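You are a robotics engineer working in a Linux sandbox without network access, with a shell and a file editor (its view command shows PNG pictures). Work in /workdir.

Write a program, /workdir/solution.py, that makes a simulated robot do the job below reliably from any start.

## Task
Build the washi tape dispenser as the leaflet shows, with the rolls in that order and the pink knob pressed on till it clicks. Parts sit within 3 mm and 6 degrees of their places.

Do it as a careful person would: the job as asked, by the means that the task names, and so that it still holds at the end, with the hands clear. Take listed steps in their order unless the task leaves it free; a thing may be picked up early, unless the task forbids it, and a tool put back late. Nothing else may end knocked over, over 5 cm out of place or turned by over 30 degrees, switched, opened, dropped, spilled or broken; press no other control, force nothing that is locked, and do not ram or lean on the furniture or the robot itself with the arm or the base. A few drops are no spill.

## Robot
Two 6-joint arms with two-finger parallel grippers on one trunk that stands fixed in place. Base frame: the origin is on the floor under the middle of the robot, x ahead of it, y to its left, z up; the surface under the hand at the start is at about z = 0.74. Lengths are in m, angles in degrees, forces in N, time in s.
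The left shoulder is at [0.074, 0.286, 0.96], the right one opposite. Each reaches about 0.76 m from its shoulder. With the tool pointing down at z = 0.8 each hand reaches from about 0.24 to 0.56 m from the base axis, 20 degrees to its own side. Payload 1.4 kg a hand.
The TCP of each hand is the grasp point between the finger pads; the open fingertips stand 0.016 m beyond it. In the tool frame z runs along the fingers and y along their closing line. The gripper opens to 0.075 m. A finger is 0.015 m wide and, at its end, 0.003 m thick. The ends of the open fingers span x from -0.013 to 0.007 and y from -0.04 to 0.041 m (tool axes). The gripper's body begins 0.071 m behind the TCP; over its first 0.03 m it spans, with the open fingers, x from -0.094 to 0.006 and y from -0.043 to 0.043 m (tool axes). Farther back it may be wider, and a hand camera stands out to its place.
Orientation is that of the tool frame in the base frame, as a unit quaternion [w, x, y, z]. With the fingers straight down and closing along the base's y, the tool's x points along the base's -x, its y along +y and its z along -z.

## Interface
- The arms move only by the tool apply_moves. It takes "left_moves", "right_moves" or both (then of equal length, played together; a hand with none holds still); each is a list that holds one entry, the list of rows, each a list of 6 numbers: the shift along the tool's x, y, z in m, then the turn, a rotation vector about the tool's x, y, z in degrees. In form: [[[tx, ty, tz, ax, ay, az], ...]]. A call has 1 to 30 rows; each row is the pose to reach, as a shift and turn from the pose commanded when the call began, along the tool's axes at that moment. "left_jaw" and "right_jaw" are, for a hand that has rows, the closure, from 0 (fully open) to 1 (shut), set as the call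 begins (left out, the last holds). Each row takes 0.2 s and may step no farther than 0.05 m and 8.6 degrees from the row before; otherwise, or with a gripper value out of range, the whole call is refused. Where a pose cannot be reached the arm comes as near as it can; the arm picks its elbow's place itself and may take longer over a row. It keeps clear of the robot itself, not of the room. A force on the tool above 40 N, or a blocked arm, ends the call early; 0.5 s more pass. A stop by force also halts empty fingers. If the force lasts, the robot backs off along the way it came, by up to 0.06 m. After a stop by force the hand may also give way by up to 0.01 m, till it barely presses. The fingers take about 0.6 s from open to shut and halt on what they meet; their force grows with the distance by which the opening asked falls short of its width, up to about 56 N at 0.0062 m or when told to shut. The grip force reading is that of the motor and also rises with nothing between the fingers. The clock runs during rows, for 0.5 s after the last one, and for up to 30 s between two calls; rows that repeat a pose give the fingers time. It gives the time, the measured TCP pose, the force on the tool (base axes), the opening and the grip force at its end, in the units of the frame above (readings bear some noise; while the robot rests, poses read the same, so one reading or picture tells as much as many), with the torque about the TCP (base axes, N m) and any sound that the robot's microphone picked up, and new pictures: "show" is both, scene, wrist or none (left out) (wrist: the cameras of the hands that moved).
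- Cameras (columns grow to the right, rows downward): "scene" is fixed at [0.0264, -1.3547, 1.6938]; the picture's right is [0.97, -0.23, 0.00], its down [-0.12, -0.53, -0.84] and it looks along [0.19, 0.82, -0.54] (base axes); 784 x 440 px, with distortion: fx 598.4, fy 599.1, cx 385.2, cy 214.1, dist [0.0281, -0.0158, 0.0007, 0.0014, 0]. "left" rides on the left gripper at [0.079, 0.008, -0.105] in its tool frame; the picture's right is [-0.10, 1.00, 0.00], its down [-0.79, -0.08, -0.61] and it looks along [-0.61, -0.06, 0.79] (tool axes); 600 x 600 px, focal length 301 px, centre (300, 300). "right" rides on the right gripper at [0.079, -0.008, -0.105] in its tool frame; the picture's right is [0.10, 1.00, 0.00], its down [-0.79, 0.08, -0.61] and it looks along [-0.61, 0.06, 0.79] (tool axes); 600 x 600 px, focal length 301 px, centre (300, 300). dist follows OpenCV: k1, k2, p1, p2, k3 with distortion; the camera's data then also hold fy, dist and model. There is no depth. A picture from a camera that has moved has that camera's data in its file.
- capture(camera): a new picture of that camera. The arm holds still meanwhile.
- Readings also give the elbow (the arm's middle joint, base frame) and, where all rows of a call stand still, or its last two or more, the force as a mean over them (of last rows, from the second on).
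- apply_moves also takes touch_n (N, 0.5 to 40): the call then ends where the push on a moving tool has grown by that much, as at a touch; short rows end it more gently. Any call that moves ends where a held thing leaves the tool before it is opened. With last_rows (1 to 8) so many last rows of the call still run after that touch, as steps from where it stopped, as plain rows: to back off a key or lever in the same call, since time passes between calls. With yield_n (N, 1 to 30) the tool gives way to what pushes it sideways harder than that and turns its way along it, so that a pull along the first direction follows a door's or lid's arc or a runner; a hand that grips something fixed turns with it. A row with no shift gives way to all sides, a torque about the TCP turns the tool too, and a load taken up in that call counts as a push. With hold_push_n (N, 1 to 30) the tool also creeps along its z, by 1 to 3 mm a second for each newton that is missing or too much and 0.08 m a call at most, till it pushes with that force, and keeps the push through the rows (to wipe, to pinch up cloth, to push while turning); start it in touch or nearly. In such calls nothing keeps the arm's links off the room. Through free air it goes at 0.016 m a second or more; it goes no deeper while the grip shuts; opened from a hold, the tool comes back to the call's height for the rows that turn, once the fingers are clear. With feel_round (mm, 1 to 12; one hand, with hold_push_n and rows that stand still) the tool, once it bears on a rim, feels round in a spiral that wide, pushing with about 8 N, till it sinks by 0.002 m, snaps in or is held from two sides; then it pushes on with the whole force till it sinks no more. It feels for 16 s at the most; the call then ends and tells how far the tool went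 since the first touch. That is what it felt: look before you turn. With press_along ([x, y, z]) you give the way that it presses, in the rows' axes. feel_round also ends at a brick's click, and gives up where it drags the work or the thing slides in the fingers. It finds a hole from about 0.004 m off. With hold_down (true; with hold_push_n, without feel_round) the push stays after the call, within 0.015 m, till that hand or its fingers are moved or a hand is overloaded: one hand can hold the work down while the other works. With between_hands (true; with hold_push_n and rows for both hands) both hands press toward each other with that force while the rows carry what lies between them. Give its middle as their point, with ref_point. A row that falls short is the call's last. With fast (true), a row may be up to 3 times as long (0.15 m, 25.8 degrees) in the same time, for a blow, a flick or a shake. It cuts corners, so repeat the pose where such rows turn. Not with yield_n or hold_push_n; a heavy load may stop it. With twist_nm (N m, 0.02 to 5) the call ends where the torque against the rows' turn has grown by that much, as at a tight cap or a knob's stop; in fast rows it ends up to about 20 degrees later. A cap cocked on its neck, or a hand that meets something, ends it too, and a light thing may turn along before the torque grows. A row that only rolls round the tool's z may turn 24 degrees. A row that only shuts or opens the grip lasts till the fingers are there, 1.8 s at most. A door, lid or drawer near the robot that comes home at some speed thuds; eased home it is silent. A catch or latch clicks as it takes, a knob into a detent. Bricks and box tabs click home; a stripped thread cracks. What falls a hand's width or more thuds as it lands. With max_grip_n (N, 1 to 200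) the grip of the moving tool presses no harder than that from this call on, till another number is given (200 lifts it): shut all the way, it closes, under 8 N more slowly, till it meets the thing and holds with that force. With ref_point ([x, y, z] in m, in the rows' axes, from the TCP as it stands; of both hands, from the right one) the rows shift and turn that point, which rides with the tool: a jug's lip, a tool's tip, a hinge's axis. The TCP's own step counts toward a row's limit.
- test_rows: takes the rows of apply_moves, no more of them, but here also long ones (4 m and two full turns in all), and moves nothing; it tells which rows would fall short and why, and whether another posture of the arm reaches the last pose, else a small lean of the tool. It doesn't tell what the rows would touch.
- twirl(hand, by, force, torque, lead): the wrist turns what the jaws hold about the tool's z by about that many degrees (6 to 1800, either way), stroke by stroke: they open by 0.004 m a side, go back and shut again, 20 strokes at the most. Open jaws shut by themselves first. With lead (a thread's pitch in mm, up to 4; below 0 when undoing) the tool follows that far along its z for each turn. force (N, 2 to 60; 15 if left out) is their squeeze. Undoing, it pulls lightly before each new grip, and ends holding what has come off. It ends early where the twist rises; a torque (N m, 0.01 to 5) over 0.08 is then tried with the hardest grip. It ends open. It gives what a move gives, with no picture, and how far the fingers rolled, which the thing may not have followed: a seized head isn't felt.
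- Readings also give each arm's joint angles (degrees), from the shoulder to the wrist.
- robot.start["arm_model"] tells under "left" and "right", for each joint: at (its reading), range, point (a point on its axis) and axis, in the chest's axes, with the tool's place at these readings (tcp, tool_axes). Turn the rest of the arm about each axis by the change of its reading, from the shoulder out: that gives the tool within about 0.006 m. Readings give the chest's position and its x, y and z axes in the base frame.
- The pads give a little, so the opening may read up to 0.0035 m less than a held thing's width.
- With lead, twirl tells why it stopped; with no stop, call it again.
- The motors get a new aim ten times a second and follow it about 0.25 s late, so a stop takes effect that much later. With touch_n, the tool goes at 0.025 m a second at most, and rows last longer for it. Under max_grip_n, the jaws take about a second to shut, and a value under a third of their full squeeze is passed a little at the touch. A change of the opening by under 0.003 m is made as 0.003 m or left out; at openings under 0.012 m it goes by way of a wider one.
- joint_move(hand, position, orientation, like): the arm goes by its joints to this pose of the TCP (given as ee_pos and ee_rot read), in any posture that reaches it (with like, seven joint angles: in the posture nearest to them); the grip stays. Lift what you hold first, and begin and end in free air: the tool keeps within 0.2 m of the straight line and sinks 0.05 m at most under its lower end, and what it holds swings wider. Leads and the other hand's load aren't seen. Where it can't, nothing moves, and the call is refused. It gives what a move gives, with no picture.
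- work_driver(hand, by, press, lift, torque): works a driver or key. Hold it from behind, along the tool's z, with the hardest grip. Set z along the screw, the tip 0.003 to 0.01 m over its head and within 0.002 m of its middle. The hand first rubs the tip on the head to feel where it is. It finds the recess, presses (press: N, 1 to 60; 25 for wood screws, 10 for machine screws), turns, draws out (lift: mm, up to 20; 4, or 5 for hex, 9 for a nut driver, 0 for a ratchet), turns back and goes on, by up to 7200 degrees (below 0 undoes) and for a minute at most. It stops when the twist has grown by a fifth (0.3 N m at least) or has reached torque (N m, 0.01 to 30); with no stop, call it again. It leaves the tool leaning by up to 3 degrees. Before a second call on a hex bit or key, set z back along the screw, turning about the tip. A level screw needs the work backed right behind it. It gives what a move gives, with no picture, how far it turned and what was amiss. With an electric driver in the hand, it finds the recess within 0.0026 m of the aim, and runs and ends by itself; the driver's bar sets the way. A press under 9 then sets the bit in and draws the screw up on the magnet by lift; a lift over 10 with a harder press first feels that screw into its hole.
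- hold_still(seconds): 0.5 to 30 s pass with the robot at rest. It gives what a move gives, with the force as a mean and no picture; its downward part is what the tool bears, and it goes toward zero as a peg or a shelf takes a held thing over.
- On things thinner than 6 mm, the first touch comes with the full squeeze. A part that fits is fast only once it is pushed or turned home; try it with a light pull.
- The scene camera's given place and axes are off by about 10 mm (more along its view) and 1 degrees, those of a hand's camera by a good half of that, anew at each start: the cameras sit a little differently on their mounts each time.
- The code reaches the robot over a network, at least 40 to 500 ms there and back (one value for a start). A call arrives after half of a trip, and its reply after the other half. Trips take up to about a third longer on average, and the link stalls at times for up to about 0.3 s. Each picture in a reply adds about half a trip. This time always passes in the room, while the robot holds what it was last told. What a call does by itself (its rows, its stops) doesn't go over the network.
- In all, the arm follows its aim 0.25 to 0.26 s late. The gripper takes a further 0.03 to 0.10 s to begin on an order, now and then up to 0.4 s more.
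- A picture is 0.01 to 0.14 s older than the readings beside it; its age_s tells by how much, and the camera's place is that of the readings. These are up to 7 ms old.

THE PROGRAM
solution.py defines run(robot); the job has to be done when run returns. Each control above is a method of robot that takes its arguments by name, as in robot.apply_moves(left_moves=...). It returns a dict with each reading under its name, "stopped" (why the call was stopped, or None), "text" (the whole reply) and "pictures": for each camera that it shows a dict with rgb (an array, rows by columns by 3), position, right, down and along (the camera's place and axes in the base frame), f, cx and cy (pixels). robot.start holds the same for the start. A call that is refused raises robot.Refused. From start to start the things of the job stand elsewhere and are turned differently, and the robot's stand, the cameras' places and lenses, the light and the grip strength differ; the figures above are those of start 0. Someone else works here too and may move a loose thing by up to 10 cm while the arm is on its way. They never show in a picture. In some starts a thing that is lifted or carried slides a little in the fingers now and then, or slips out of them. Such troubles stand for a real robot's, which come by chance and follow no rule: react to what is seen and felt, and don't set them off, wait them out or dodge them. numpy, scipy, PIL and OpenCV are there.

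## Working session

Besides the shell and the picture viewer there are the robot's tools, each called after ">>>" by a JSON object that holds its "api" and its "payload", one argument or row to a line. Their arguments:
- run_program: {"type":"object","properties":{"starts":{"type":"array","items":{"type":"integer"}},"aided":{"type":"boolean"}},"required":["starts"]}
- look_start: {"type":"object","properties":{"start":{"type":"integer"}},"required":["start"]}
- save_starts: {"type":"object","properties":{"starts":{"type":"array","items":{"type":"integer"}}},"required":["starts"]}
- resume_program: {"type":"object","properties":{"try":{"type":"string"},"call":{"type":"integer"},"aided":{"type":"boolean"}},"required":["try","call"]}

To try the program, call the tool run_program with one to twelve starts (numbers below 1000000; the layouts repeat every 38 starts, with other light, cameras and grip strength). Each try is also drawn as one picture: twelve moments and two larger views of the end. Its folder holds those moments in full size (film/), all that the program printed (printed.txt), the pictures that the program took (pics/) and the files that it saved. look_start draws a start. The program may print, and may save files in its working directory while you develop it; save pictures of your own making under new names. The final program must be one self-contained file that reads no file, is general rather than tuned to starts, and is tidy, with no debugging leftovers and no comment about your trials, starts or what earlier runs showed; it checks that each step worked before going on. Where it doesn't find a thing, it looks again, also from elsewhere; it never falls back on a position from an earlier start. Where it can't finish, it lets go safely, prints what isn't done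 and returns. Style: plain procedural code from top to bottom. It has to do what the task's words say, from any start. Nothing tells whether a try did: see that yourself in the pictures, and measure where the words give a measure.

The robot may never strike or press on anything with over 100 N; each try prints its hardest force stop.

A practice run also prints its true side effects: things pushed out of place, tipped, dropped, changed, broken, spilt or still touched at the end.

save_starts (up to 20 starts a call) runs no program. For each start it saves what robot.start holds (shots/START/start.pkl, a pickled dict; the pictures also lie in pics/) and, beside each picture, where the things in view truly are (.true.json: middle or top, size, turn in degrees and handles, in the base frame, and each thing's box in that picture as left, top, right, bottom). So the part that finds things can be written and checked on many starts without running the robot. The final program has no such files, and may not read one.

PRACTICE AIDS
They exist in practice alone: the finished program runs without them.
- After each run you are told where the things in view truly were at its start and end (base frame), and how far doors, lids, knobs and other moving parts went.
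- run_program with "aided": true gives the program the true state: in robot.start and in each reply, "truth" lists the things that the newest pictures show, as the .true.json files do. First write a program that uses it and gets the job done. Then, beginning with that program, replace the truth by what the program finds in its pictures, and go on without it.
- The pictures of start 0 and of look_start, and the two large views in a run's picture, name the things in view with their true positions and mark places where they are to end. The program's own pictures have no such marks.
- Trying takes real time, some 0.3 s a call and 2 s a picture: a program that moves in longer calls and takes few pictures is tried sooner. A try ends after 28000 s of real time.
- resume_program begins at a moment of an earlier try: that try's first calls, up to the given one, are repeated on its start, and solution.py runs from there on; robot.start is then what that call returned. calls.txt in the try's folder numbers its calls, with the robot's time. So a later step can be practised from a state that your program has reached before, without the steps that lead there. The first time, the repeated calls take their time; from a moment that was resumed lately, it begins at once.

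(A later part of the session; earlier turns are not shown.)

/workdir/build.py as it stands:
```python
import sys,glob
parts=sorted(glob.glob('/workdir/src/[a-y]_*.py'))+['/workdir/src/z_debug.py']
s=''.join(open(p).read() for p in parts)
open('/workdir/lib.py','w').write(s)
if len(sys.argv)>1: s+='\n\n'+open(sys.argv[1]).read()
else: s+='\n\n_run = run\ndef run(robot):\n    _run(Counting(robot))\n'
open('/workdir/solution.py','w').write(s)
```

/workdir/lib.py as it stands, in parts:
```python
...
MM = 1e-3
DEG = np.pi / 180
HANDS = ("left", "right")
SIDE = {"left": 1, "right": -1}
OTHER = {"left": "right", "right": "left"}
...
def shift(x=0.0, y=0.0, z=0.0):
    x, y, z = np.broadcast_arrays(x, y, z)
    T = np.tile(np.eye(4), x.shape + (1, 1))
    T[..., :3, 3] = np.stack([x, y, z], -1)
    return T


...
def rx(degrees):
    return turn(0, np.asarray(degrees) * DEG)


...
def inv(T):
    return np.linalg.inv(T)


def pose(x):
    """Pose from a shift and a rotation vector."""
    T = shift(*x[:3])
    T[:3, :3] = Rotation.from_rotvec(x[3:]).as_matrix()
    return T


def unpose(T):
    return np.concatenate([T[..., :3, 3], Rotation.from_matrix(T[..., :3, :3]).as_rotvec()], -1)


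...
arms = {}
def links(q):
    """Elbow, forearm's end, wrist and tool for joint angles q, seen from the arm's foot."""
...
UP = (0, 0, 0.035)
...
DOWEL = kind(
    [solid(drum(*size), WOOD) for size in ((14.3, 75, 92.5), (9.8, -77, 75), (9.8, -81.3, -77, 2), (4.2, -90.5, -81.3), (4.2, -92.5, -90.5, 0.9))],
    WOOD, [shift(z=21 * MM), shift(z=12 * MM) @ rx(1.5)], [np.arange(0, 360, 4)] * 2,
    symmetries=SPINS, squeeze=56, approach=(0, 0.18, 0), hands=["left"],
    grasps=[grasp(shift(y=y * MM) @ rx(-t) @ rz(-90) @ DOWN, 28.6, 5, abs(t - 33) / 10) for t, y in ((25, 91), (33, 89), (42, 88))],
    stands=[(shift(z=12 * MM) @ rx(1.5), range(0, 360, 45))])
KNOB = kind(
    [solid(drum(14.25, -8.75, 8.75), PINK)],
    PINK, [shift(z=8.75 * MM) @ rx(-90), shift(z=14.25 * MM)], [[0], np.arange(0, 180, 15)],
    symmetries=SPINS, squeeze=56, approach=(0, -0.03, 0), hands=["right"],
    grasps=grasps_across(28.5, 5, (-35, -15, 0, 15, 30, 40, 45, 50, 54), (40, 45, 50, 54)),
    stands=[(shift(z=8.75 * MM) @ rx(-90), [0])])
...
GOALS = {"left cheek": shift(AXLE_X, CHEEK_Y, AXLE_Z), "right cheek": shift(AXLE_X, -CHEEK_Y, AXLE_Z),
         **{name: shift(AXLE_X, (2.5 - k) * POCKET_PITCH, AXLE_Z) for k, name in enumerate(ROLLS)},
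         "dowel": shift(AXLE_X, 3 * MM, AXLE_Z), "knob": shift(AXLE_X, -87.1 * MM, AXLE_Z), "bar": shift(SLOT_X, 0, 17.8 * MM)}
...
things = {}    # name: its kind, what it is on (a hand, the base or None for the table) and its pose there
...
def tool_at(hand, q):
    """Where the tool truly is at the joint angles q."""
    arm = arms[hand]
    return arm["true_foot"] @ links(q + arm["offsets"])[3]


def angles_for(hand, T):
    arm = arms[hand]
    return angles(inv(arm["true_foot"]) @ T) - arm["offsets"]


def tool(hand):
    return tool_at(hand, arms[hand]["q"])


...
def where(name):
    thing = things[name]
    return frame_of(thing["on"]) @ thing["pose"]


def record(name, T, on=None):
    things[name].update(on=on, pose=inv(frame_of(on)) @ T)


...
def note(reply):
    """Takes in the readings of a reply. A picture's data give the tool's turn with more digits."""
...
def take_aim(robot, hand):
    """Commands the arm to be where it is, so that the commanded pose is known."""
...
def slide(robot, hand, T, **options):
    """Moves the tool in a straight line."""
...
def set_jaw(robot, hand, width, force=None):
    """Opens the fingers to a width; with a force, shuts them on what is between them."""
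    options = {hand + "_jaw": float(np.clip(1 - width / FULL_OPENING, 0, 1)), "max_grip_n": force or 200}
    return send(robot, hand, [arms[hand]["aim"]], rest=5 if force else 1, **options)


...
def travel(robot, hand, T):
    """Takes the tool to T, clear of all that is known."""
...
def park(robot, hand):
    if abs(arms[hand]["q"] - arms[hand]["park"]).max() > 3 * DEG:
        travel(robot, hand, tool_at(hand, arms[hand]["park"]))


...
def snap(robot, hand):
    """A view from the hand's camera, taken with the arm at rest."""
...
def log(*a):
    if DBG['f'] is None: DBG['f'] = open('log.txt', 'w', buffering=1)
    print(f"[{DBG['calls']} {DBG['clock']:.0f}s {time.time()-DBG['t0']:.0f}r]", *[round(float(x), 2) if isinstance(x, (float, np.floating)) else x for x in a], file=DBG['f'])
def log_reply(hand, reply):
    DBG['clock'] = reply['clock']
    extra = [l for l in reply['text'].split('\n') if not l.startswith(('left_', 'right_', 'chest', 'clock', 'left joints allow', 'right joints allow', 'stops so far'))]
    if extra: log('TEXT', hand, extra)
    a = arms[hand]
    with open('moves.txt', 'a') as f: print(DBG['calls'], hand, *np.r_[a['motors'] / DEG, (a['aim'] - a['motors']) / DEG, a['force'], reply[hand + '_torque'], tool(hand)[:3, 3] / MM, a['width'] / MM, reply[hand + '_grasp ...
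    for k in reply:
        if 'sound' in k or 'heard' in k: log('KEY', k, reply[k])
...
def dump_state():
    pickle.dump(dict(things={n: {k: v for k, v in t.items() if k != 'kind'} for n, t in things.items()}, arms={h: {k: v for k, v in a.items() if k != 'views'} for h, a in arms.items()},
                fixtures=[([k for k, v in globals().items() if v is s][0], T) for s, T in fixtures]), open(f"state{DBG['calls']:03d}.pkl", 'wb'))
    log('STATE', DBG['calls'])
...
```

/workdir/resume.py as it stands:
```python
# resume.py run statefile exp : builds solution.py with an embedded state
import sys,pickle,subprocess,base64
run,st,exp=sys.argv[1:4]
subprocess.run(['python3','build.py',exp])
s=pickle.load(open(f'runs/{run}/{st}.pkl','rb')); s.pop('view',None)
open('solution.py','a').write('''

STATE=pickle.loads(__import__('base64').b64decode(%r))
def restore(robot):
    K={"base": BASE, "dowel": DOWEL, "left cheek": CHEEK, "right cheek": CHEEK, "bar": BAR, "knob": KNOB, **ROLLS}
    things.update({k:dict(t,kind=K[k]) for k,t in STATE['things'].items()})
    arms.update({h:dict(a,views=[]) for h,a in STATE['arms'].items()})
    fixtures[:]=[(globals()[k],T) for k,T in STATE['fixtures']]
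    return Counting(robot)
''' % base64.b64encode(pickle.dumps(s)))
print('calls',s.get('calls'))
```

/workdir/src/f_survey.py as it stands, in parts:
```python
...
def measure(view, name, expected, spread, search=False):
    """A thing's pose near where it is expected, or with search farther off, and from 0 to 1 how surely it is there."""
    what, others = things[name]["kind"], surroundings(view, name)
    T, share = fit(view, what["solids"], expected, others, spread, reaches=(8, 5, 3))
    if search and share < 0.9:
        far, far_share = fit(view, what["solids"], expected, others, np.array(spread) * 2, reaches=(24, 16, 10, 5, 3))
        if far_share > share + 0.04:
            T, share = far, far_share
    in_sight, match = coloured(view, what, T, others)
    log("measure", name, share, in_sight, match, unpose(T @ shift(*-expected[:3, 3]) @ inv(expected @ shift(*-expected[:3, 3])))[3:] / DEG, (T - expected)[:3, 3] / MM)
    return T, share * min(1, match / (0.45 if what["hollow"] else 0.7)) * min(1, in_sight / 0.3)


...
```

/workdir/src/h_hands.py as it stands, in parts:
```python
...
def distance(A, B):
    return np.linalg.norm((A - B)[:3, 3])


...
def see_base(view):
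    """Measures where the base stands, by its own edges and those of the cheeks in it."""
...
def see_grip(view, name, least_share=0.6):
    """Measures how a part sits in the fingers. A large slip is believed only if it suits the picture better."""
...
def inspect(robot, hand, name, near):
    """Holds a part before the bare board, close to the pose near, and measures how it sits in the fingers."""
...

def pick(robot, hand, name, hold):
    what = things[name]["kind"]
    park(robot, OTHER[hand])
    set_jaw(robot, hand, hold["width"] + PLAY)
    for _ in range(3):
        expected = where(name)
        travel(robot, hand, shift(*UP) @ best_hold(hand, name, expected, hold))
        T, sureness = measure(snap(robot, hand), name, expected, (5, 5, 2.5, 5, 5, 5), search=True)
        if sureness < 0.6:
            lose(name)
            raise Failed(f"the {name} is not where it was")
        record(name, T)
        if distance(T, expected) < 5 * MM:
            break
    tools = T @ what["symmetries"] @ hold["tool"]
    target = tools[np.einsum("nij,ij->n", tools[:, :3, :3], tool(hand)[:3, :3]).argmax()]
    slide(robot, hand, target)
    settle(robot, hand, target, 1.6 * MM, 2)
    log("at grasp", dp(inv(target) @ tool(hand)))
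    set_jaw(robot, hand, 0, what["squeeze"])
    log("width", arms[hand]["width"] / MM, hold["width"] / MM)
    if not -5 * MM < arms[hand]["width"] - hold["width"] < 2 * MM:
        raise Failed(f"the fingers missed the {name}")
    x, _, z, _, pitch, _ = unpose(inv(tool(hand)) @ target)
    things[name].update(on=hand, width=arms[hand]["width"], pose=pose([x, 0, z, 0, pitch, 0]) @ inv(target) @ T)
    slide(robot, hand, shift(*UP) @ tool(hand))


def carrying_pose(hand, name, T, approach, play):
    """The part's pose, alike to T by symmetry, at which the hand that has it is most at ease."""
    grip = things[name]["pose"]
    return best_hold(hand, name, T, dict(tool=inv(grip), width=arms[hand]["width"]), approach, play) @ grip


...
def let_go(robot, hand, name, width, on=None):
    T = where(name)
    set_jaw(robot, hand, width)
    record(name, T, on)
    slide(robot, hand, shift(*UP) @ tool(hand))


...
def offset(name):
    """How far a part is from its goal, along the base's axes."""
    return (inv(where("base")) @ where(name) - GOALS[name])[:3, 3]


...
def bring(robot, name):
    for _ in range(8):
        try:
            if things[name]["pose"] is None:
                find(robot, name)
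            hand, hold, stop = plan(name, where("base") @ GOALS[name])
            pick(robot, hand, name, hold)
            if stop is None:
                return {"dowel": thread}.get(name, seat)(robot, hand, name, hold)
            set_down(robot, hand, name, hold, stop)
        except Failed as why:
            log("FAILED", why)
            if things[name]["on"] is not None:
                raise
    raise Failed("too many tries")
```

View /workdir/v/m.jpg

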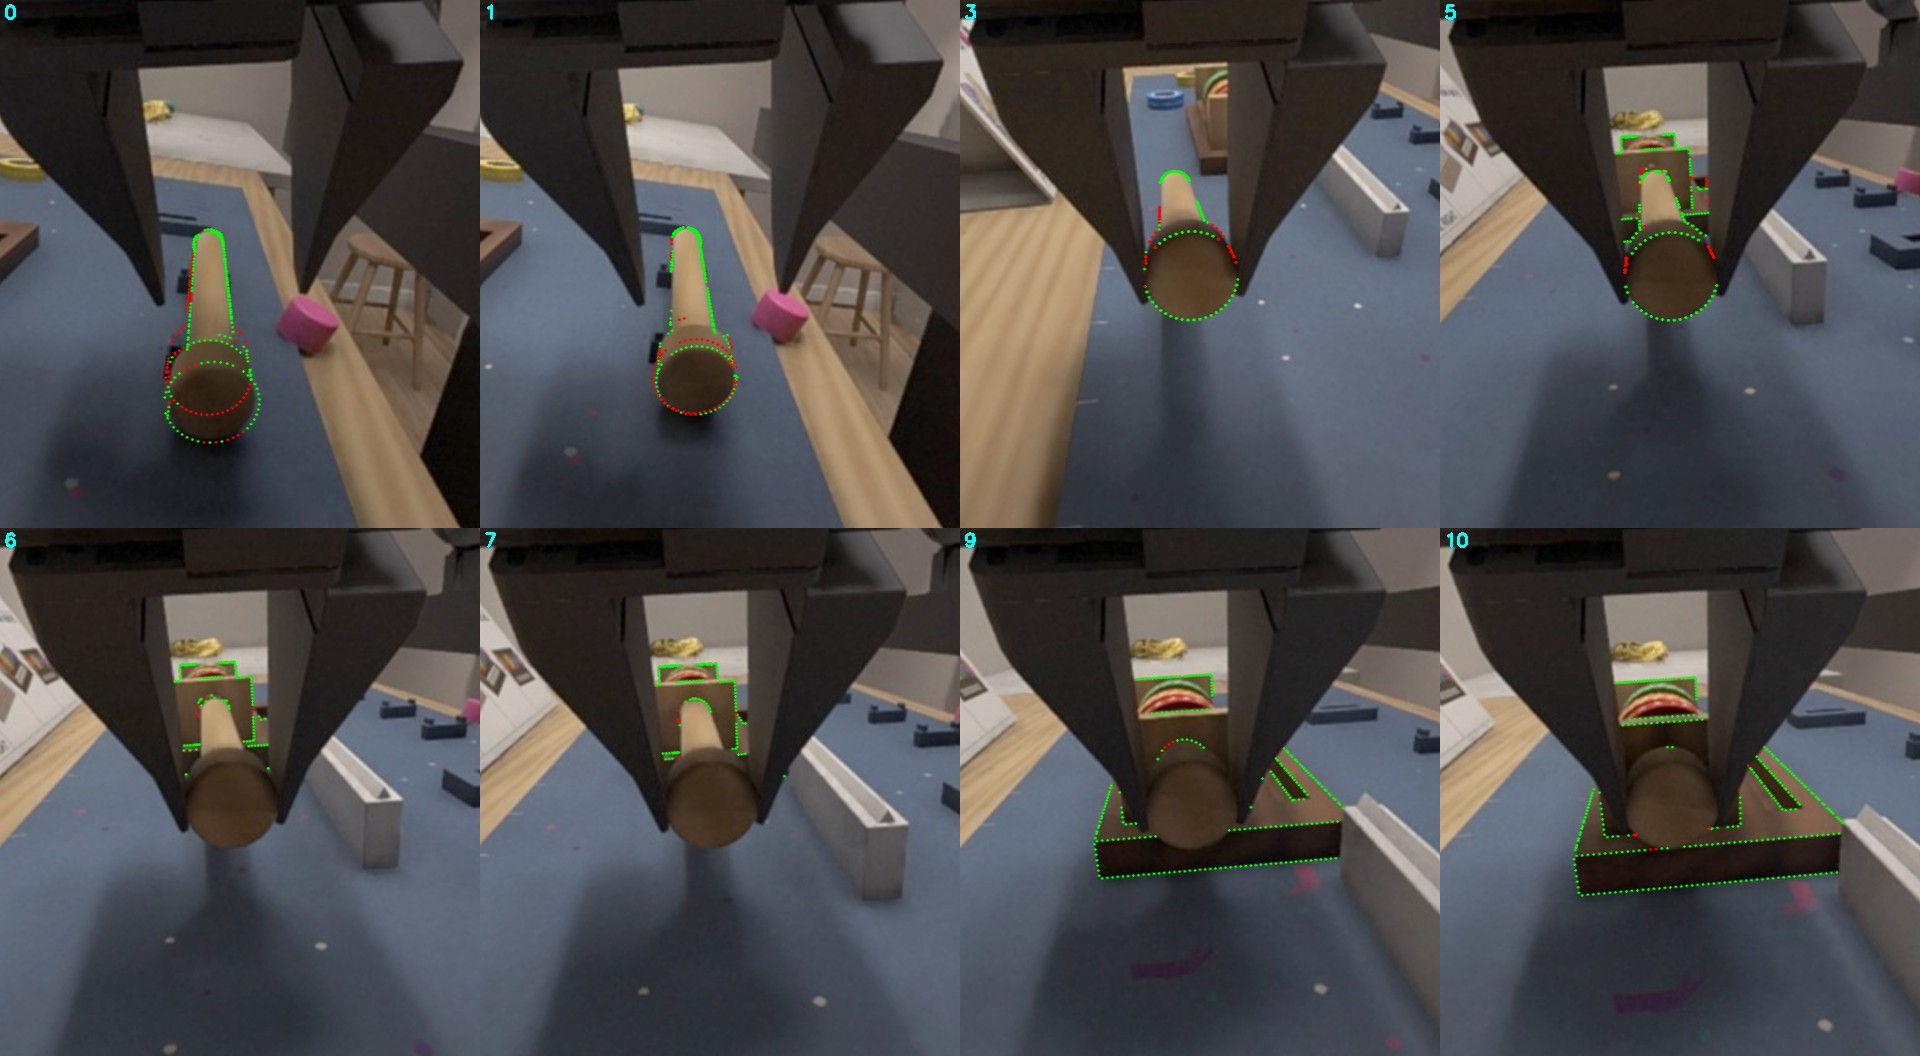

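```bash
cd /workdir && python3 - <<'E'
p='src/h_hands.py'; s=open(p).read()
s=s.replace('''def pick(robot, hand, name, hold):
    what = things[name]["kind"]
    park(robot, OTHER[hand])
''','''def take_hold(robot, hand, name, hold):
    """Shuts the fingers on a part after a close look. Returns its pose in the tool's frame."""
    what = things[name]["kind"]
''')
s=s.replace('''        record(name, T)
        if distance(T''','''        record(name, T, things[name]["on"])
        if distance(T''')
s=s.replace('''    things[name].update(on=hand, width=arms[hand]["width"], pose=pose([x, 0, z, 0, pitch, 0]) @ inv(target) @ T)
''','''    return pose([x, 0, z, 0, pitch, 0]) @ inv(target) @ T


def pick(robot, hand, name, hold):
    park(robot, OTHER[hand])
    grip = take_hold(robot, hand, name, hold)
    things[name].update(on=hand, width=arms[hand]["width"], pose=grip)
''')
s=s.replace("expected, (5, 5, 2.5, 5, 5, 5), search=True)","expected, (5, 5, 1.5, 4, 4, 5), search=True)")
s=s.replace('{"dowel": thread}','{"dowel": thread, "knob": press}')
open(p,'w').write(s)
p='src/f_survey.py'; s=open(p).read()
s=s.replace("np.array(spread) * 2,","np.array(spread) * [2, 2, 1, 2.5, 2.5, 2],")
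open(p,'w').write(s)
E
cat > exp/a.py <<'E'
def jac(q):
    T=links(q)[3]
    return np.array([np.r_[(links(q+1e-6*e)[3]-T)[:3,3],Rotation.from_matrix(links(q+1e-6*e)[3][:3,:3]@T[:3,:3].T).as_rotvec()]/1e-6 for e in np.eye(6)])
def both(robot,aims,n=5):
    rows={}
    for h in HANDS:
        way=np.linspace(arms[h]['aim'],aims[h],n+1)[1:]; way=np.vstack([way,way[-1:],way[-1:]])
        rows[h+'_moves']=[(unpose(inv(links(arms[h]["aim"])[3]) @ links(way)[3]) / ([1] * 3 + [DEG] * 3)).tolist()]
        arms[h]['aim']=aims[h]
    reply=robot.apply_moves(**rows); note(reply)
    for h in HANDS: log_reply(h,reply)
    return reply
def press(robot, hand, name, hold):
    goal = where("base") @ GOALS[name]
    spin = inv(goal) @ carrying_pose(hand, name, goal, KNOB["approach"], 3 * MM)
    def tool_for(out, x=0, z=0): return where("base") @ shift(x, -out, z) @ GOALS[name] @ spin @ inv(things[name]["pose"])
    inspect(robot, hand, name, shift(z=0.02,y=-0.03) @ goal @ spin)
    travel(robot, hand, tool_for(0.025))
    things['dowel']['pose']=GOALS['dowel']
    take_hold(robot,'left','dowel',DOWEL['grasps'][1])
    things['dowel']['pose']=GOALS['dowel']
    dump_state()
    for out in (0.016,0.013,0.008,0.004):
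        view=snap(robot,hand); see_base(view); see_grip(view,name)
        log('knob',offset(name)/MM,arms[hand]['force'])
        slide(robot,hand,tool_for(out),pace=0.2)
    q0={h:arms[h]['aim'] for h in HANDS}; T0={h:tool_at(h,q0[h]) for h in HANDS}
    for d in (0,3,6,9,12,15,18,22,0):
        r=both(robot,{h:angles_for(h,shift(y=-SIDE[h]*d*MM)@T0[h]) for h in HANDS})
        view=snap(robot,hand)
        try: see_base(view); see_grip(view,name)
        except Failed as e: log(e)
        log('push',d,offset(name)/MM,arms['left']['force'],arms['right']['force'],[ (tool(h)-T0[h])[:3,3]/MM for h in HANDS])
        if r['stopped']: break
    set_jaw(robot,'left',0.045); let_go(robot,hand,name,0.045,'base'); snap(robot,hand)
def run(robot):
    robot=restore(robot)
    for hand in HANDS: take_aim(robot,hand)
    things['yellow'].update(on=None,pose=shift(.447,-.255,.7535)@rx(-90))
    things['dowel']['pose']=shift(.255,.033,.7665)
    for name in ["dowel","knob"]:
        try: bring(robot,name)
        except Failed as e: log("GAVE UP",name,e); return
        dump_state()
E
python3 resume.py 019_start0 state170 exp/a.py
```

```text
calls None
```

>>> {"api": "resume_program", "payload": {
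  "try": "019_start0",
  "call": 227
}}

```text
start 0: the program ran to its end; ended at 669 s after 91 calls; force stops 0; side effects: none; picture: runs/022_start0/film.png
truly, at the start (base frame, m): dispenser cheek middle [0.29, 0.2, 0.773], turned -90.0 degrees; dispenser cheek middle [0.29, -0.14, 0.773], turned -90.0 degrees; patterned roll middle [0.322, -0.294, 0.753], turned 170.0 degrees; patterned roll middle [0.538, 0.149, 0.753], turned 106.0 degrees; patterned roll middle [0.514, -0.215, 0.753], turned -54.0 degrees; patterned roll middle [0.483, 0.283, 0.753], turned -63.0 degrees; patterned roll middle [0.497, -0.133, 0.753], turned -130.0 degrees; patterned roll middle [0.325, 0.295, 0.753], turned 110.0 degrees; dowel middle [0.263, 0.031, 0.767], turned 0.0 degrees; tear bar middle [0.382, 0.202, 0.762], turned 88.0 degrees; end knob middle [0.208, 0.025, 0.753], turned 154.0 degrees; taping board middle [0.38, 0.03, 0.751], turned -90.0 degrees; dispenser base middle [0.426, 0.03, 0.76], turned -90.0 degrees; tape dispenser leaflet middle [0.699, -0.06, 0.873], turned -86.0 degrees
truly, at the end (base frame, m): dispenser cheek middle [0.442, 0.103, 0.777], turned -90.0 degrees; dispenser cheek middle [0.441, -0.043, 0.777], turned -90.0 degrees; patterned roll middle [0.441, 0.083, 0.784], turned -1.0 degrees; patterned roll middle [0.442, 0.062, 0.784], turned 0.0 degrees; patterned roll middle [0.455, -0.261, 0.753], turned -53.0 degrees; patterned roll middle [0.441, 0.019, 0.784], turned 0.0 degrees; patterned roll middle [0.497, -0.133, 0.753], turned -130.0 degrees; dowel middle [0.441, 0.035, 0.783], turned 0.0 degrees; tear bar middle [0.382, 0.202, 0.762], turned 89.0 degrees; end knob middle [0.44, -0.058, 0.783], turned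 179.0 degrees; dispenser base middle [0.427, 0.03, 0.76], turned -90.0 degrees; taping board middle [0.38, 0.03, 0.751], turned -90.0 degrees; tape dispenser leaflet middle [0.699, -0.06, 0.873], turned -86.0 degrees
```

```bash
cd /workdir && sed -n '/plan knob/,$p' runs/022_start0/log.txt | grep -v VIEW| cut -c1-190; grep "dowel at" runs/022_start0/log.txt | cut -c1-150; ls runs/022_start0/v*.jpg | wc -l
```

```text
[33 552s 54r] plan knob right 0 1.29 6.37 [ 340.   -300.    754.75  -90.     -0.     -0.  ]
[37 563s 59r] measure knob 1.0 1.0 0.91 [ 1.35 -1.09  0.7 ] [ 1.33 -3.69  0.57]
[38 565s 59r] at grasp [ 0.23  1.03 -0.03 -0.13 -0.1   0.24]
[39 567s 61r] width 27.3 28.5
[42 574s 66r] grip knob 0.98 [ 1.2   0.17  1.05  0.04 -0.79  0.02]
[43 575s 67r] set down [-0.13  0.28  1.82  0.41  0.14  0.15]
[45 578s 70r] plan knob right 7 0.39 2.23 None
[48 587s 74r] measure knob 1.0 1.0 0.8 [-0.6  -0.64 -0.  ] [ 1.56  0.17 -0.01]
[49 589s 75r] at grasp [-0.77  0.57 -0.18 -0.22 -0.25 -0.02]
[50 591s 77r] width 27.8 28.5
[53 600s 86r] grip knob 0.85 [ 0.22 -0.05 -0.23  0.01 -0.37 -0.02]
[53 600s 86r] grip wide knob 0.82 [ 0.33 -0.06 -0.43  0.03 -0.32 -0.04]
[57 609s 93r] measure dowel 0.69 0.35 0.98 [ 0.97 -0.06  1.66] [0.92 6.9  1.13]
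[59 612s 96r] measure dowel 0.88 0.35 0.98 [-0.23 -0.03  0.43] [0.7  2.42 1.16]
[60 613s 97r] at grasp [-0.33  0.33  0.41  0.15 -0.13  0.04]
[61 616s 100r] width 26.7 28.6
[61 616s 100r] STATE 61
[62 617s 102r] base 0.82 [-0.91 -1.17  1.74  0.27  0.53 -0.42]
[62 617s 102r] grip knob 0.81 [ 0.17  0.02 -0.11  0.1   0.13 -0.12]
[62 617s 102r] grip wide knob 0.81 [ 0.28  0.02 -0.31  0.11  0.2  -0.14]
[62 617s 102r] knob [  1.15 -22.2   -1.85] [ 0.3 -0.8  0.6]
[64 620s 107r] base 0.83 [ 0.2   0.14  0.27 -0.01 -0.08  0.01]
[64 620s 107r] grip knob 0.89 [-0.1   0.04  0.04  0.06  0.15 -0.07]
[64 620s 107r] grip wide knob 0.89 [-0.14  0.03  0.11  0.06  0.15 -0.07]
[64 620s 107r] knob [ -0.56 -16.26  -3.03] [ 1.2  0.5 -0.1]
[66 623s 112r] base 0.84 [ 0.23  0.05  0.03 -0.02 -0.09 -0.01]
[66 623s 112r] grip knob 0.69 [ 0.04  0.02 -0.05  0.04 -0.35 -0.05]
[66 623s 112r] grip wide knob 0.71 [ 0.03  0.02 -0.01  0.04 -0.41 -0.05]
[66 623s 112r] knob [  1.27 -11.62   1.98] [-0.2 -0.1 -1. ]
[68 626s 116r] base 0.84 [-0.37  0.05 -0.68 -0.01  0.08  0.04]
[68 626s 117r] grip knob 0.67 [-0.09 -0.02  0.13  0.11  0.23 -0.14]
[68 626s 117r] grip wide knob 0.65 [-0.18 -0.02  0.27  0.1   0.23 -0.12]
[68 626s 117r] knob [-0.17 -8.93 -0.86] [-0.2 -0.3  1.3]
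[71 631s 125r] base 0.85 [ 0.05 -0.18  0.48 -0.07 -0.05  0.05]
[71 631s 125r] grip knob 0.73 [ 0.11 -0.04 -0.09 -0.03 -0.15  0.04]
[71 631s 125r] grip wide knob 0.74 [ 0.02 -0.02  0.08 -0.03 -0.07  0.03]
[71 631s 125r] push 0 [-0.05 -4.85 -0.48] [0.4 0.  1.2] [ 0.1 -1.4 -1.2] [array([ 1.78, -1.87,  2.89]), array([-1.37, -4.18, -2.7 ])]
[73 635s 131r] base 0.85 [-0.11  0.18  0.04 -0.02 -0.03  0.03]
[73 635s 131r] grip knob 0.85 [-0.07  0.01  0.05  0.02  0.01 -0.02]
[73 635s 131r] grip wide knob 0.82 [-0.07  0.05  0.03 -0.03  0.17  0.03]
[73 635s 131r] push 3 [ 0.65 -1.23  0.08] [-0.9  0.8  1.2] [ 0.5 -0.3  1.3] [array([ 2.03, -1.76,  2.88]), array([-0.75, -0.31, -1.95])]
[75 639s 138r] base 0.86 [ 0.37  0.54  0.28 -0.   -0.   -0.01]
[75 639s 138r] grip knob 0.85 [ 0.    0.04 -0.06  0.03  0.24 -0.03]
[75 639s 138r] grip wide knob 0.85 [-0.15  0.04  0.21  0.01  0.27 -0.01]
[75 639s 138r] push 6 [ 1.02 -1.14  0.03] [-1.5  2.8  2.4] [ 2.5 -1.6 -0.8] [array([ 2.1 , -2.04,  2.83]), array([-0.12,  0.32, -1.76])]
[77 643s 145r] base 0.83 [-0.26  0.05 -0.28 -0.05 -0.06  0.05]
[77 643s 145r] grip knob 0.85 [-0.02  0.03 -0.   -0.06  0.06  0.07]
[77 643s 145r] grip wide knob 0.78 [ 0.02  0.01 -0.08 -0.04  0.07  0.05]
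[77 643s 145r] push 9 [ 1.45 -1.03 -0.53] [-2.2  2.4  4.4] [ 1.5 -3.2  0.2] [array([ 2.12, -2.08,  2.52]), array([ 0.04,  0.56, -2.47])]
[79 647s 152r] base 0.83 [-0.    0.21  0.05 -0.01  0.05 -0.01]
[79 647s 152r] grip knob 0.93 [-0.11 -0.08  0.2   0.07 -0.15 -0.09]
[79 647s 152r] push 12 [ 1.4  -1.   -0.77] [-3.7  5.4  5.5] [ 0.3 -4.3  0.4] [array([ 2.25, -2.31,  2.5 ]), array([ 0.22,  0.79, -2.48])]
[81 650s 158r] base 0.84 [ 0.24  0.43 -0.14 -0.04 -0.03  0.  ]
[81 650s 158r] grip knob 0.88 [-0.05 -0.03  0.02 -0.04 -0.16  0.05]
[81 650s 158r] grip wide knob 0.89 [-0.17  0.    0.26 -0.05 -0.19  0.07]
[81 650s 158r] push 15 [ 1.57 -0.96 -0.76] [-4.2  5.6  6.6] [-1.8 -5.8  1.4] [array([ 2.3 , -2.85,  2.66]), array([ 0.68,  1.42, -2.39])]
[83 654s 165r] base 0.85 [ 0.13  0.18 -0.02 -0.01  0.02  0.01]
[83 654s 165r] grip knob 0.87 [ 0.02  0.02 -0.03  0.01  0.03 -0.02]
[83 654s 165r] grip wide knob 0.91 [-0.1   0.04  0.21 -0.01 -0.    0.01]
[83 654s 165r] push 18 [ 1.53 -0.87 -0.66] [-5.4  7.1  7.3] [-0.4 -4.9  1.4] [array([ 2.6 , -2.87,  2.78]), array([ 0.77,  1.73, -2.3 ])]
[85 658s 172r] base 0.82 [ 0.52  0.4  -0.47 -0.1  -0.02  0.02]
[85 658s 172r] grip knob 0.91 [-0.02  0.03  0.06  0.01 -0.05 -0.01]
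[85 658s 172r] push 22 [ 1.48 -0.69 -0.75] [-4.8  6.9  7.8] [-1.6 -7.7  2.7] [array([ 2.76, -2.97,  2.64]), array([ 1.24,  2.39, -2.62])]
[87 662s 179r] base 0.84 [ 0.04 -1.94  0.13  0.09  0.25 -0.17]
[87 662s 179r] grip knob 0.93 [-0.12 -0.04  0.2  -0.02  0.28  0.03]
[87 662s 179r] push 0 [-0.38 -0.72 -0.46] [ 0.2 -0.5  1.3] [ 0.  -0.1  0.7] [array([ 2.64, -0.68,  2.96]), array([-0.51,  0.22, -2.25])]
[91 668s 183r] STATE 91
[13 519s 19r] dowel at [ -1.06 177.75  -1.63  -0.02   0.36   0.5 ] [ 0.06 97.76 -1.64] [ 1.4  0.8 -0.6]
[15 522s 22r] dowel at [  0.67 177.95   0.05   0.38  -0.33  -0.15] [ 0.58 97.95 -0.34] [-0.2  0.1 -0.8]
[18 527s 26r] dowel at [ -0.45 161.74   0.27   0.23  -0.41  -0.38] [-0.94 81.74 -0.3 ] [ 0.4 -0.4 -1. ]
[20 530s 29r] dowel at [  0.24 141.91  -0.23   0.26   0.04   0.08] [ 0.49 61.91 -0.49] [-0.2  0.1 -1. ]
[22 534s 34r] dowel at [-1.18 81.65 -0.74  0.14  0.51  0.09] [-0.77  1.65 -1.18] [ 0.2  1.  -0.8]
[24 538s 38r] dowel at [-1.25 25.44 -0.7   0.82 -0.18 -0.18] [ -0.97 -54.55  -2.17] [0.5 0.3 0.1]
[26 541s 42r] dowel at [ 0.19 13.77 -1.18  0.35 -0.02  0.11] [  0.77 -66.23  -1.53] [-1.3  0.3  0. ]
[28 544s 46r] dowel at [-0.3   2.66 -0.57  0.17  0.09  0.14] [  0.11 -77.34  -0.82] [-0.2 -0.2 -0.2]
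[31 548s 51r] dowel at [-0.72 -1.45 -0.85] [0.2 1.2 0.1]
31
```

```bash
cd /workdir && python3 show.py 022_start0 4 3 14:215,210,385,380 15:215,230,385,400 17r:215,210,385,380 17:215,210,385,380 18r:215,210,385,380 19r:215,210,385,380 20r:215,210,385,380 21r:215,210,385,380 22r:215,210,385,380 28r:215,210,385,380 29r:215,210,385,380 30r:215,230,385,400; tail -48 runs/022_start0/moves.txt | cut -c1-170
```

```text
53 right 4.85 56.52 73.45 76.31 42.09 -93.01 0.28 0.34 -0.25 0.04 -0.17 -0.56 -1.6 0.1 0.3 -0.03 0.0 -0.01 438.16 -121.78 842.49 27.8 56.0
54 right 9.68 62.61 73.6 65.74 44.15 -99.48 0.09 0.19 0.69 -0.5 0.45 -0.08 -0.5 -0.3 0.6 0.0 0.01 0.01 439.49 -84.95 791.54 27.8 55.9
55 left 33.13 8.75 97.0 74.0 -0.03 -32.9 -0.06 -0.08 -0.27 0.15 0.25 0.35 0.0 1.1 -0.2 -0.02 -0.02 0.01 267.09 467.2 973.28 42.4 0.1
56 left -23.6 15.78 136.27 -14.97 -18.99 -68.23 -0.14 0.11 0.31 -0.01 -0.22 -0.42 0.0 -0.5 0.2 -0.03 0.01 0.03 427.35 133.11 826.2 42.4 0.0
57 left -23.74 15.78 136.41 -15.24 -18.8 -68.13 0.0 0.11 0.17 0.26 -0.41 -0.52 0.2 0.3 0.4 -0.02 -0.02 0.0 427.08 132.73 825.97 42.4 0.1
58 left -23.3 14.09 137.31 -14.23 -17.27 -67.71 0.21 -0.35 -0.07 0.59 0.23 0.17 1.2 -0.3 -0.3 0.0 -0.07 -0.03 424.07 140.23 829.28 42.4 0.1
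59 left -23.4 14.1 137.41 -14.39 -17.0 -67.67 0.31 -0.35 -0.17 0.76 -0.04 0.13 1.1 -0.1 -0.3 -0.04 0.01 -0.05 424.27 141.0 829.07 42.4 0.2
60 left -22.89 21.28 138.98 -23.1 -17.56 -67.65 0.16 0.32 0.47 -0.53 -0.01 0.33 -0.2 -0.2 -1.0 -0.04 -0.02 0.01 425.48 142.01 795.71 42.4 0.1
61 left -23.04 21.29 139.01 -23.13 -17.23 -67.37 0.31 0.3 0.44 -0.51 -0.35 0.05 -0.1 -0.3 -0.1 -0.01 0.02 -0.01 425.5 143.0 795.32 26.7 56.0
62 right 9.72 62.55 73.79 65.66 44.15 -99.58 0.05 0.25 0.51 -0.42 0.45 0.01 0.3 -0.8 0.6 -0.06 0.02 0.01 438.81 -84.62 791.34 27.8 55.8
63 right 10.41 62.31 74.82 64.25 45.12 -101.24 0.19 -0.72 0.4 -0.15 0.38 0.15 1.4 0.4 -1.8 -0.01 -0.02 0.03 437.23 -78.71 790.46 27.8 56.0
64 right 10.4 62.31 74.86 64.19 45.17 -101.17 0.2 -0.71 0.36 -0.08 0.33 0.08 1.2 0.5 -0.1 0.01 -0.02 0.01 437.19 -78.63 790.46 27.8 55.6
65 right 11.07 61.5 74.59 63.96 44.85 -101.7 -0.02 -0.36 -0.13 0.12 -0.03 -0.08 1.2 -0.5 -0.2 0.01 -0.01 -0.01 439.0 -73.85 795.61 27.8 55.7
66 right 11.07 61.49 74.58 63.96 44.86 -101.73 -0.02 -0.35 -0.12 0.12 -0.03 -0.05 -0.2 -0.1 -1.0 0.02 -0.02 0.01 439.09 -73.82 795.71 27.8 55.8
67 right 11.31 61.88 75.18 63.03 45.66 -102.49 0.32 0.21 0.11 -0.18 0.12 -0.29 -1.5 -0.5 0.9 0.04 -0.02 0.01 437.47 -71.31 792.17 27.8 55.5
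68 right 11.32 61.79 75.34 62.84 45.67 -102.63 0.31 0.3 -0.05 0.01 0.1 -0.16 -0.2 -0.3 1.3 -0.03 -0.01 0.02 437.47 -71.21 792.17 27.8 56.1
69 right 11.83 61.74 75.0 62.73 45.48 -103.22 0.51 -0.44 -0.34 -0.25 -0.21 -0.46 0.3 -1.3 1.1 -0.01 0.0 0.0 437.84 -67.72 792.63 27.8 55.7
70 left -22.94 21.29 139.01 -23.13 -17.28 -67.36 0.21 0.31 0.44 -0.5 -0.3 0.04 -0.6 -0.6 1.1 0.03 -0.01 0.02 425.5 142.83 795.41 26.7 56.3
70 right 11.89 61.64 75.05 62.73 45.46 -103.21 0.45 -0.34 -0.39 -0.26 -0.19 -0.47 0.1 -0.2 -0.2 0.02 0.01 0.03 437.54 -67.31 793.12 27.8 55.7
71 right 11.9 61.59 75.16 62.57 45.51 -103.26 0.45 -0.3 -0.5 -0.09 -0.24 -0.42 0.1 -1.4 -1.2 0.01 0.03 0.01 437.64 -67.21 793.12 27.8 55.3
72 left -23.16 21.32 139.01 -23.22 -17.13 -67.19 -0.1 0.44 0.2 -0.47 -0.1 0.31 -0.9 0.6 1.9 -0.02 0.03 -0.03 425.67 142.98 795.31 26.5 56.1
72 right 12.4 61.51 74.9 62.26 45.47 -103.94 0.32 -0.18 -0.34 -0.08 -0.08 -0.26 0.9 -0.6 -0.3 0.03 -0.01 0.01 438.3 -63.41 793.88 27.8 55.7
73 right 12.39 61.56 74.84 62.34 45.52 -103.89 0.33 -0.24 -0.28 -0.16 -0.13 -0.3 0.5 -0.3 1.3 -0.03 0.05 0.03 438.26 -63.34 793.88 27.8 56.1
74 left -23.55 21.31 138.88 -23.06 -16.32 -66.95 -0.24 0.61 0.09 -0.69 -0.58 0.49 -2.3 1.3 2.5 0.02 0.02 -0.08 425.81 142.56 795.38 26.5 55.9
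74 right 12.45 61.62 74.64 62.52 45.39 -104.14 0.65 -0.27 -0.19 -0.62 0.12 -0.57 0.9 -1.7 -0.4 0.04 0.01 -0.01 438.5 -63.11 793.77 27.8 56.1
75 right 12.47 61.53 74.77 62.27 45.51 -104.38 0.63 -0.18 -0.32 -0.38 -0.01 -0.33 2.5 -1.6 -0.8 -0.02 0.0 0.04 438.89 -62.71 794.06 27.8 56.1
76 left -23.75 21.38 139.02 -23.43 -15.82 -66.74 -0.57 0.71 -0.3 -0.35 -0.73 0.71 -2.2 4.5 4.4 0.03 -0.02 -0.18 425.84 142.6 795.04 26.5 56.2
76 right 12.53 61.48 74.85 62.14 45.34 -104.89 0.95 -0.09 -0.51 -0.54 0.29 -0.33 -0.1 -3.7 -0.2 0.04 0.03 0.04 438.98 -62.63 793.45 27.8 56.0
77 right 12.52 61.56 74.78 62.17 45.42 -104.84 0.95 -0.17 -0.44 -0.56 0.21 -0.38 1.5 -3.2 0.2 0.0 0.02 0.03 439.05 -62.48 793.35 27.8 56.0
78 left -24.11 21.42 138.93 -23.38 -15.01 -66.44 -0.73 0.84 -0.47 -0.44 -1.21 0.82 -3.3 5.0 6.3 0.08 0.02 -0.22 425.98 142.37 794.91 26.5 56.0
78 right 12.57 61.55 74.71 62.2 45.31 -105.11 1.28 -0.13 -0.5 -0.88 0.43 -0.63 0.2 -4.6 0.7 0.03 0.02 0.03 439.28 -62.33 793.25 27.8 56.1
79 right 12.56 61.53 74.77 62.15 45.38 -105.13 1.3 -0.11 -0.56 -0.83 0.36 -0.6 0.3 -4.3 0.4 -0.03 0.0 0.03 439.23 -62.24 793.35 27.8 55.7
80 left -24.35 21.42 138.89 -23.36 -14.47 -66.32 -1.01 1.02 -0.7 -0.48 -1.41 1.12 -3.5 4.6 6.1 0.01 0.0 -0.14 426.1 142.22 794.99 26.5 56.1
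80 right 12.74 61.56 74.27 62.58 44.83 -105.56 1.49 -0.1 -0.19 -1.54 1.02 -0.7 -2.2 -5.3 1.6 -0.01 0.02 0.07 439.77 -61.73 793.43 27.8 55.9
81 right 12.72 61.54 74.36 62.46 44.91 -105.48 1.5 -0.08 -0.28 -1.42 0.94 -0.77 -1.8 -5.8 1.4 0.0 -0.01 0.06 439.69 -61.61 793.43 27.8 56.1
82 left -24.81 21.37 138.42 -22.53 -13.46 -65.95 -1.07 1.24 -0.51 -1.34 -2.1 1.16 -4.7 6.1 5.7 0.04 0.01 -0.25 426.32 141.82 795.3 26.5 56.4
82 right 12.82 61.49 74.24 62.62 44.65 -105.96 1.78 0.01 -0.3 -1.85 1.31 -0.81 -0.3 -6.5 1.2 0.03 -0.01 0.05 439.86 -61.44 793.42 27.8 55.7
83 right 12.8 61.51 74.26 62.61 44.75 -105.92 1.8 0.0 -0.31 -1.85 1.21 -0.85 -0.4 -4.9 1.4 0.03 0.01 0.06 439.77 -61.3 793.52 27.8 55.6
84 left -25.31 21.42 138.26 -22.37 -12.27 -65.56 -1.24 1.43 -0.73 -1.51 -2.84 1.3 -5.9 7.0 7.9 0.03 0.0 -0.27 426.48 141.63 795.17 26.5 55.9
84 right 12.91 61.5 74.21 62.51 44.66 -106.45 2.19 0.07 -0.46 -2.11 1.43 -1.01 -0.9 -6.1 2.2 0.09 -0.03 0.05 440.25 -60.74 793.21 27.8 56.0
85 right 12.92 61.54 74.14 62.57 44.66 -106.4 2.17 0.03 -0.39 -2.17 1.44 -1.06 -1.6 -7.7 2.7 0.05 0.04 0.1 440.25 -60.64 793.21 27.8 56.4
86 left -22.89 21.31 139.08 -23.4 -16.8 -67.23 0.16 0.29 0.37 -0.23 -0.78 -0.09 -0.2 0.2 1.5 0.06 0.02 0.01 426.36 144.02 795.48 26.5 55.5
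86 right 12.43 61.56 74.22 62.75 44.49 -103.74 -0.09 -0.26 0.44 -0.28 0.78 0.06 0.0 0.6 0.5 -0.04 0.02 -0.02 438.5 -62.81 793.57 27.8 56.2
87 right 12.42 61.54 74.31 62.66 44.57 -103.77 -0.07 -0.24 0.35 -0.19 0.7 0.09 0.0 -0.1 0.7 -0.05 0.02 0.01 438.5 -62.81 793.57 27.8 56.4
88 left -22.9 21.33 139.56 -23.83 -16.91 -67.26 0.17 0.27 -0.11 0.19 -0.67 -0.06 -0.1 -0.2 0.5 0.01 0.0 -0.02 424.37 144.48 794.11 45.6 0.1
89 right 12.48 61.51 74.3 62.68 44.5 -103.8 -0.13 -0.21 0.36 -0.21 0.76 0.12 -0.6 -1.8 -1.3 -0.05 -0.01 0.02 438.58 -62.96 793.68 44.8 0.1
90 right 12.36 57.55 73.57 68.18 44.52 -103.44 -0.06 -0.8 0.2 -0.55 0.41 -0.19 0.0 -0.5 -1.1 -0.04 0.0 -0.01 437.4 -63.18 828.09 44.8 0.0
91 right 12.35 57.48 73.72 68.02 44.56 -103.51 -0.05 -0.73 0.05 -0.39 0.37 -0.12 0.6 -0.3 -0.7 -0.02 0.0 -0.03 437.4 -63.18 828.09 44.8 0.0
```

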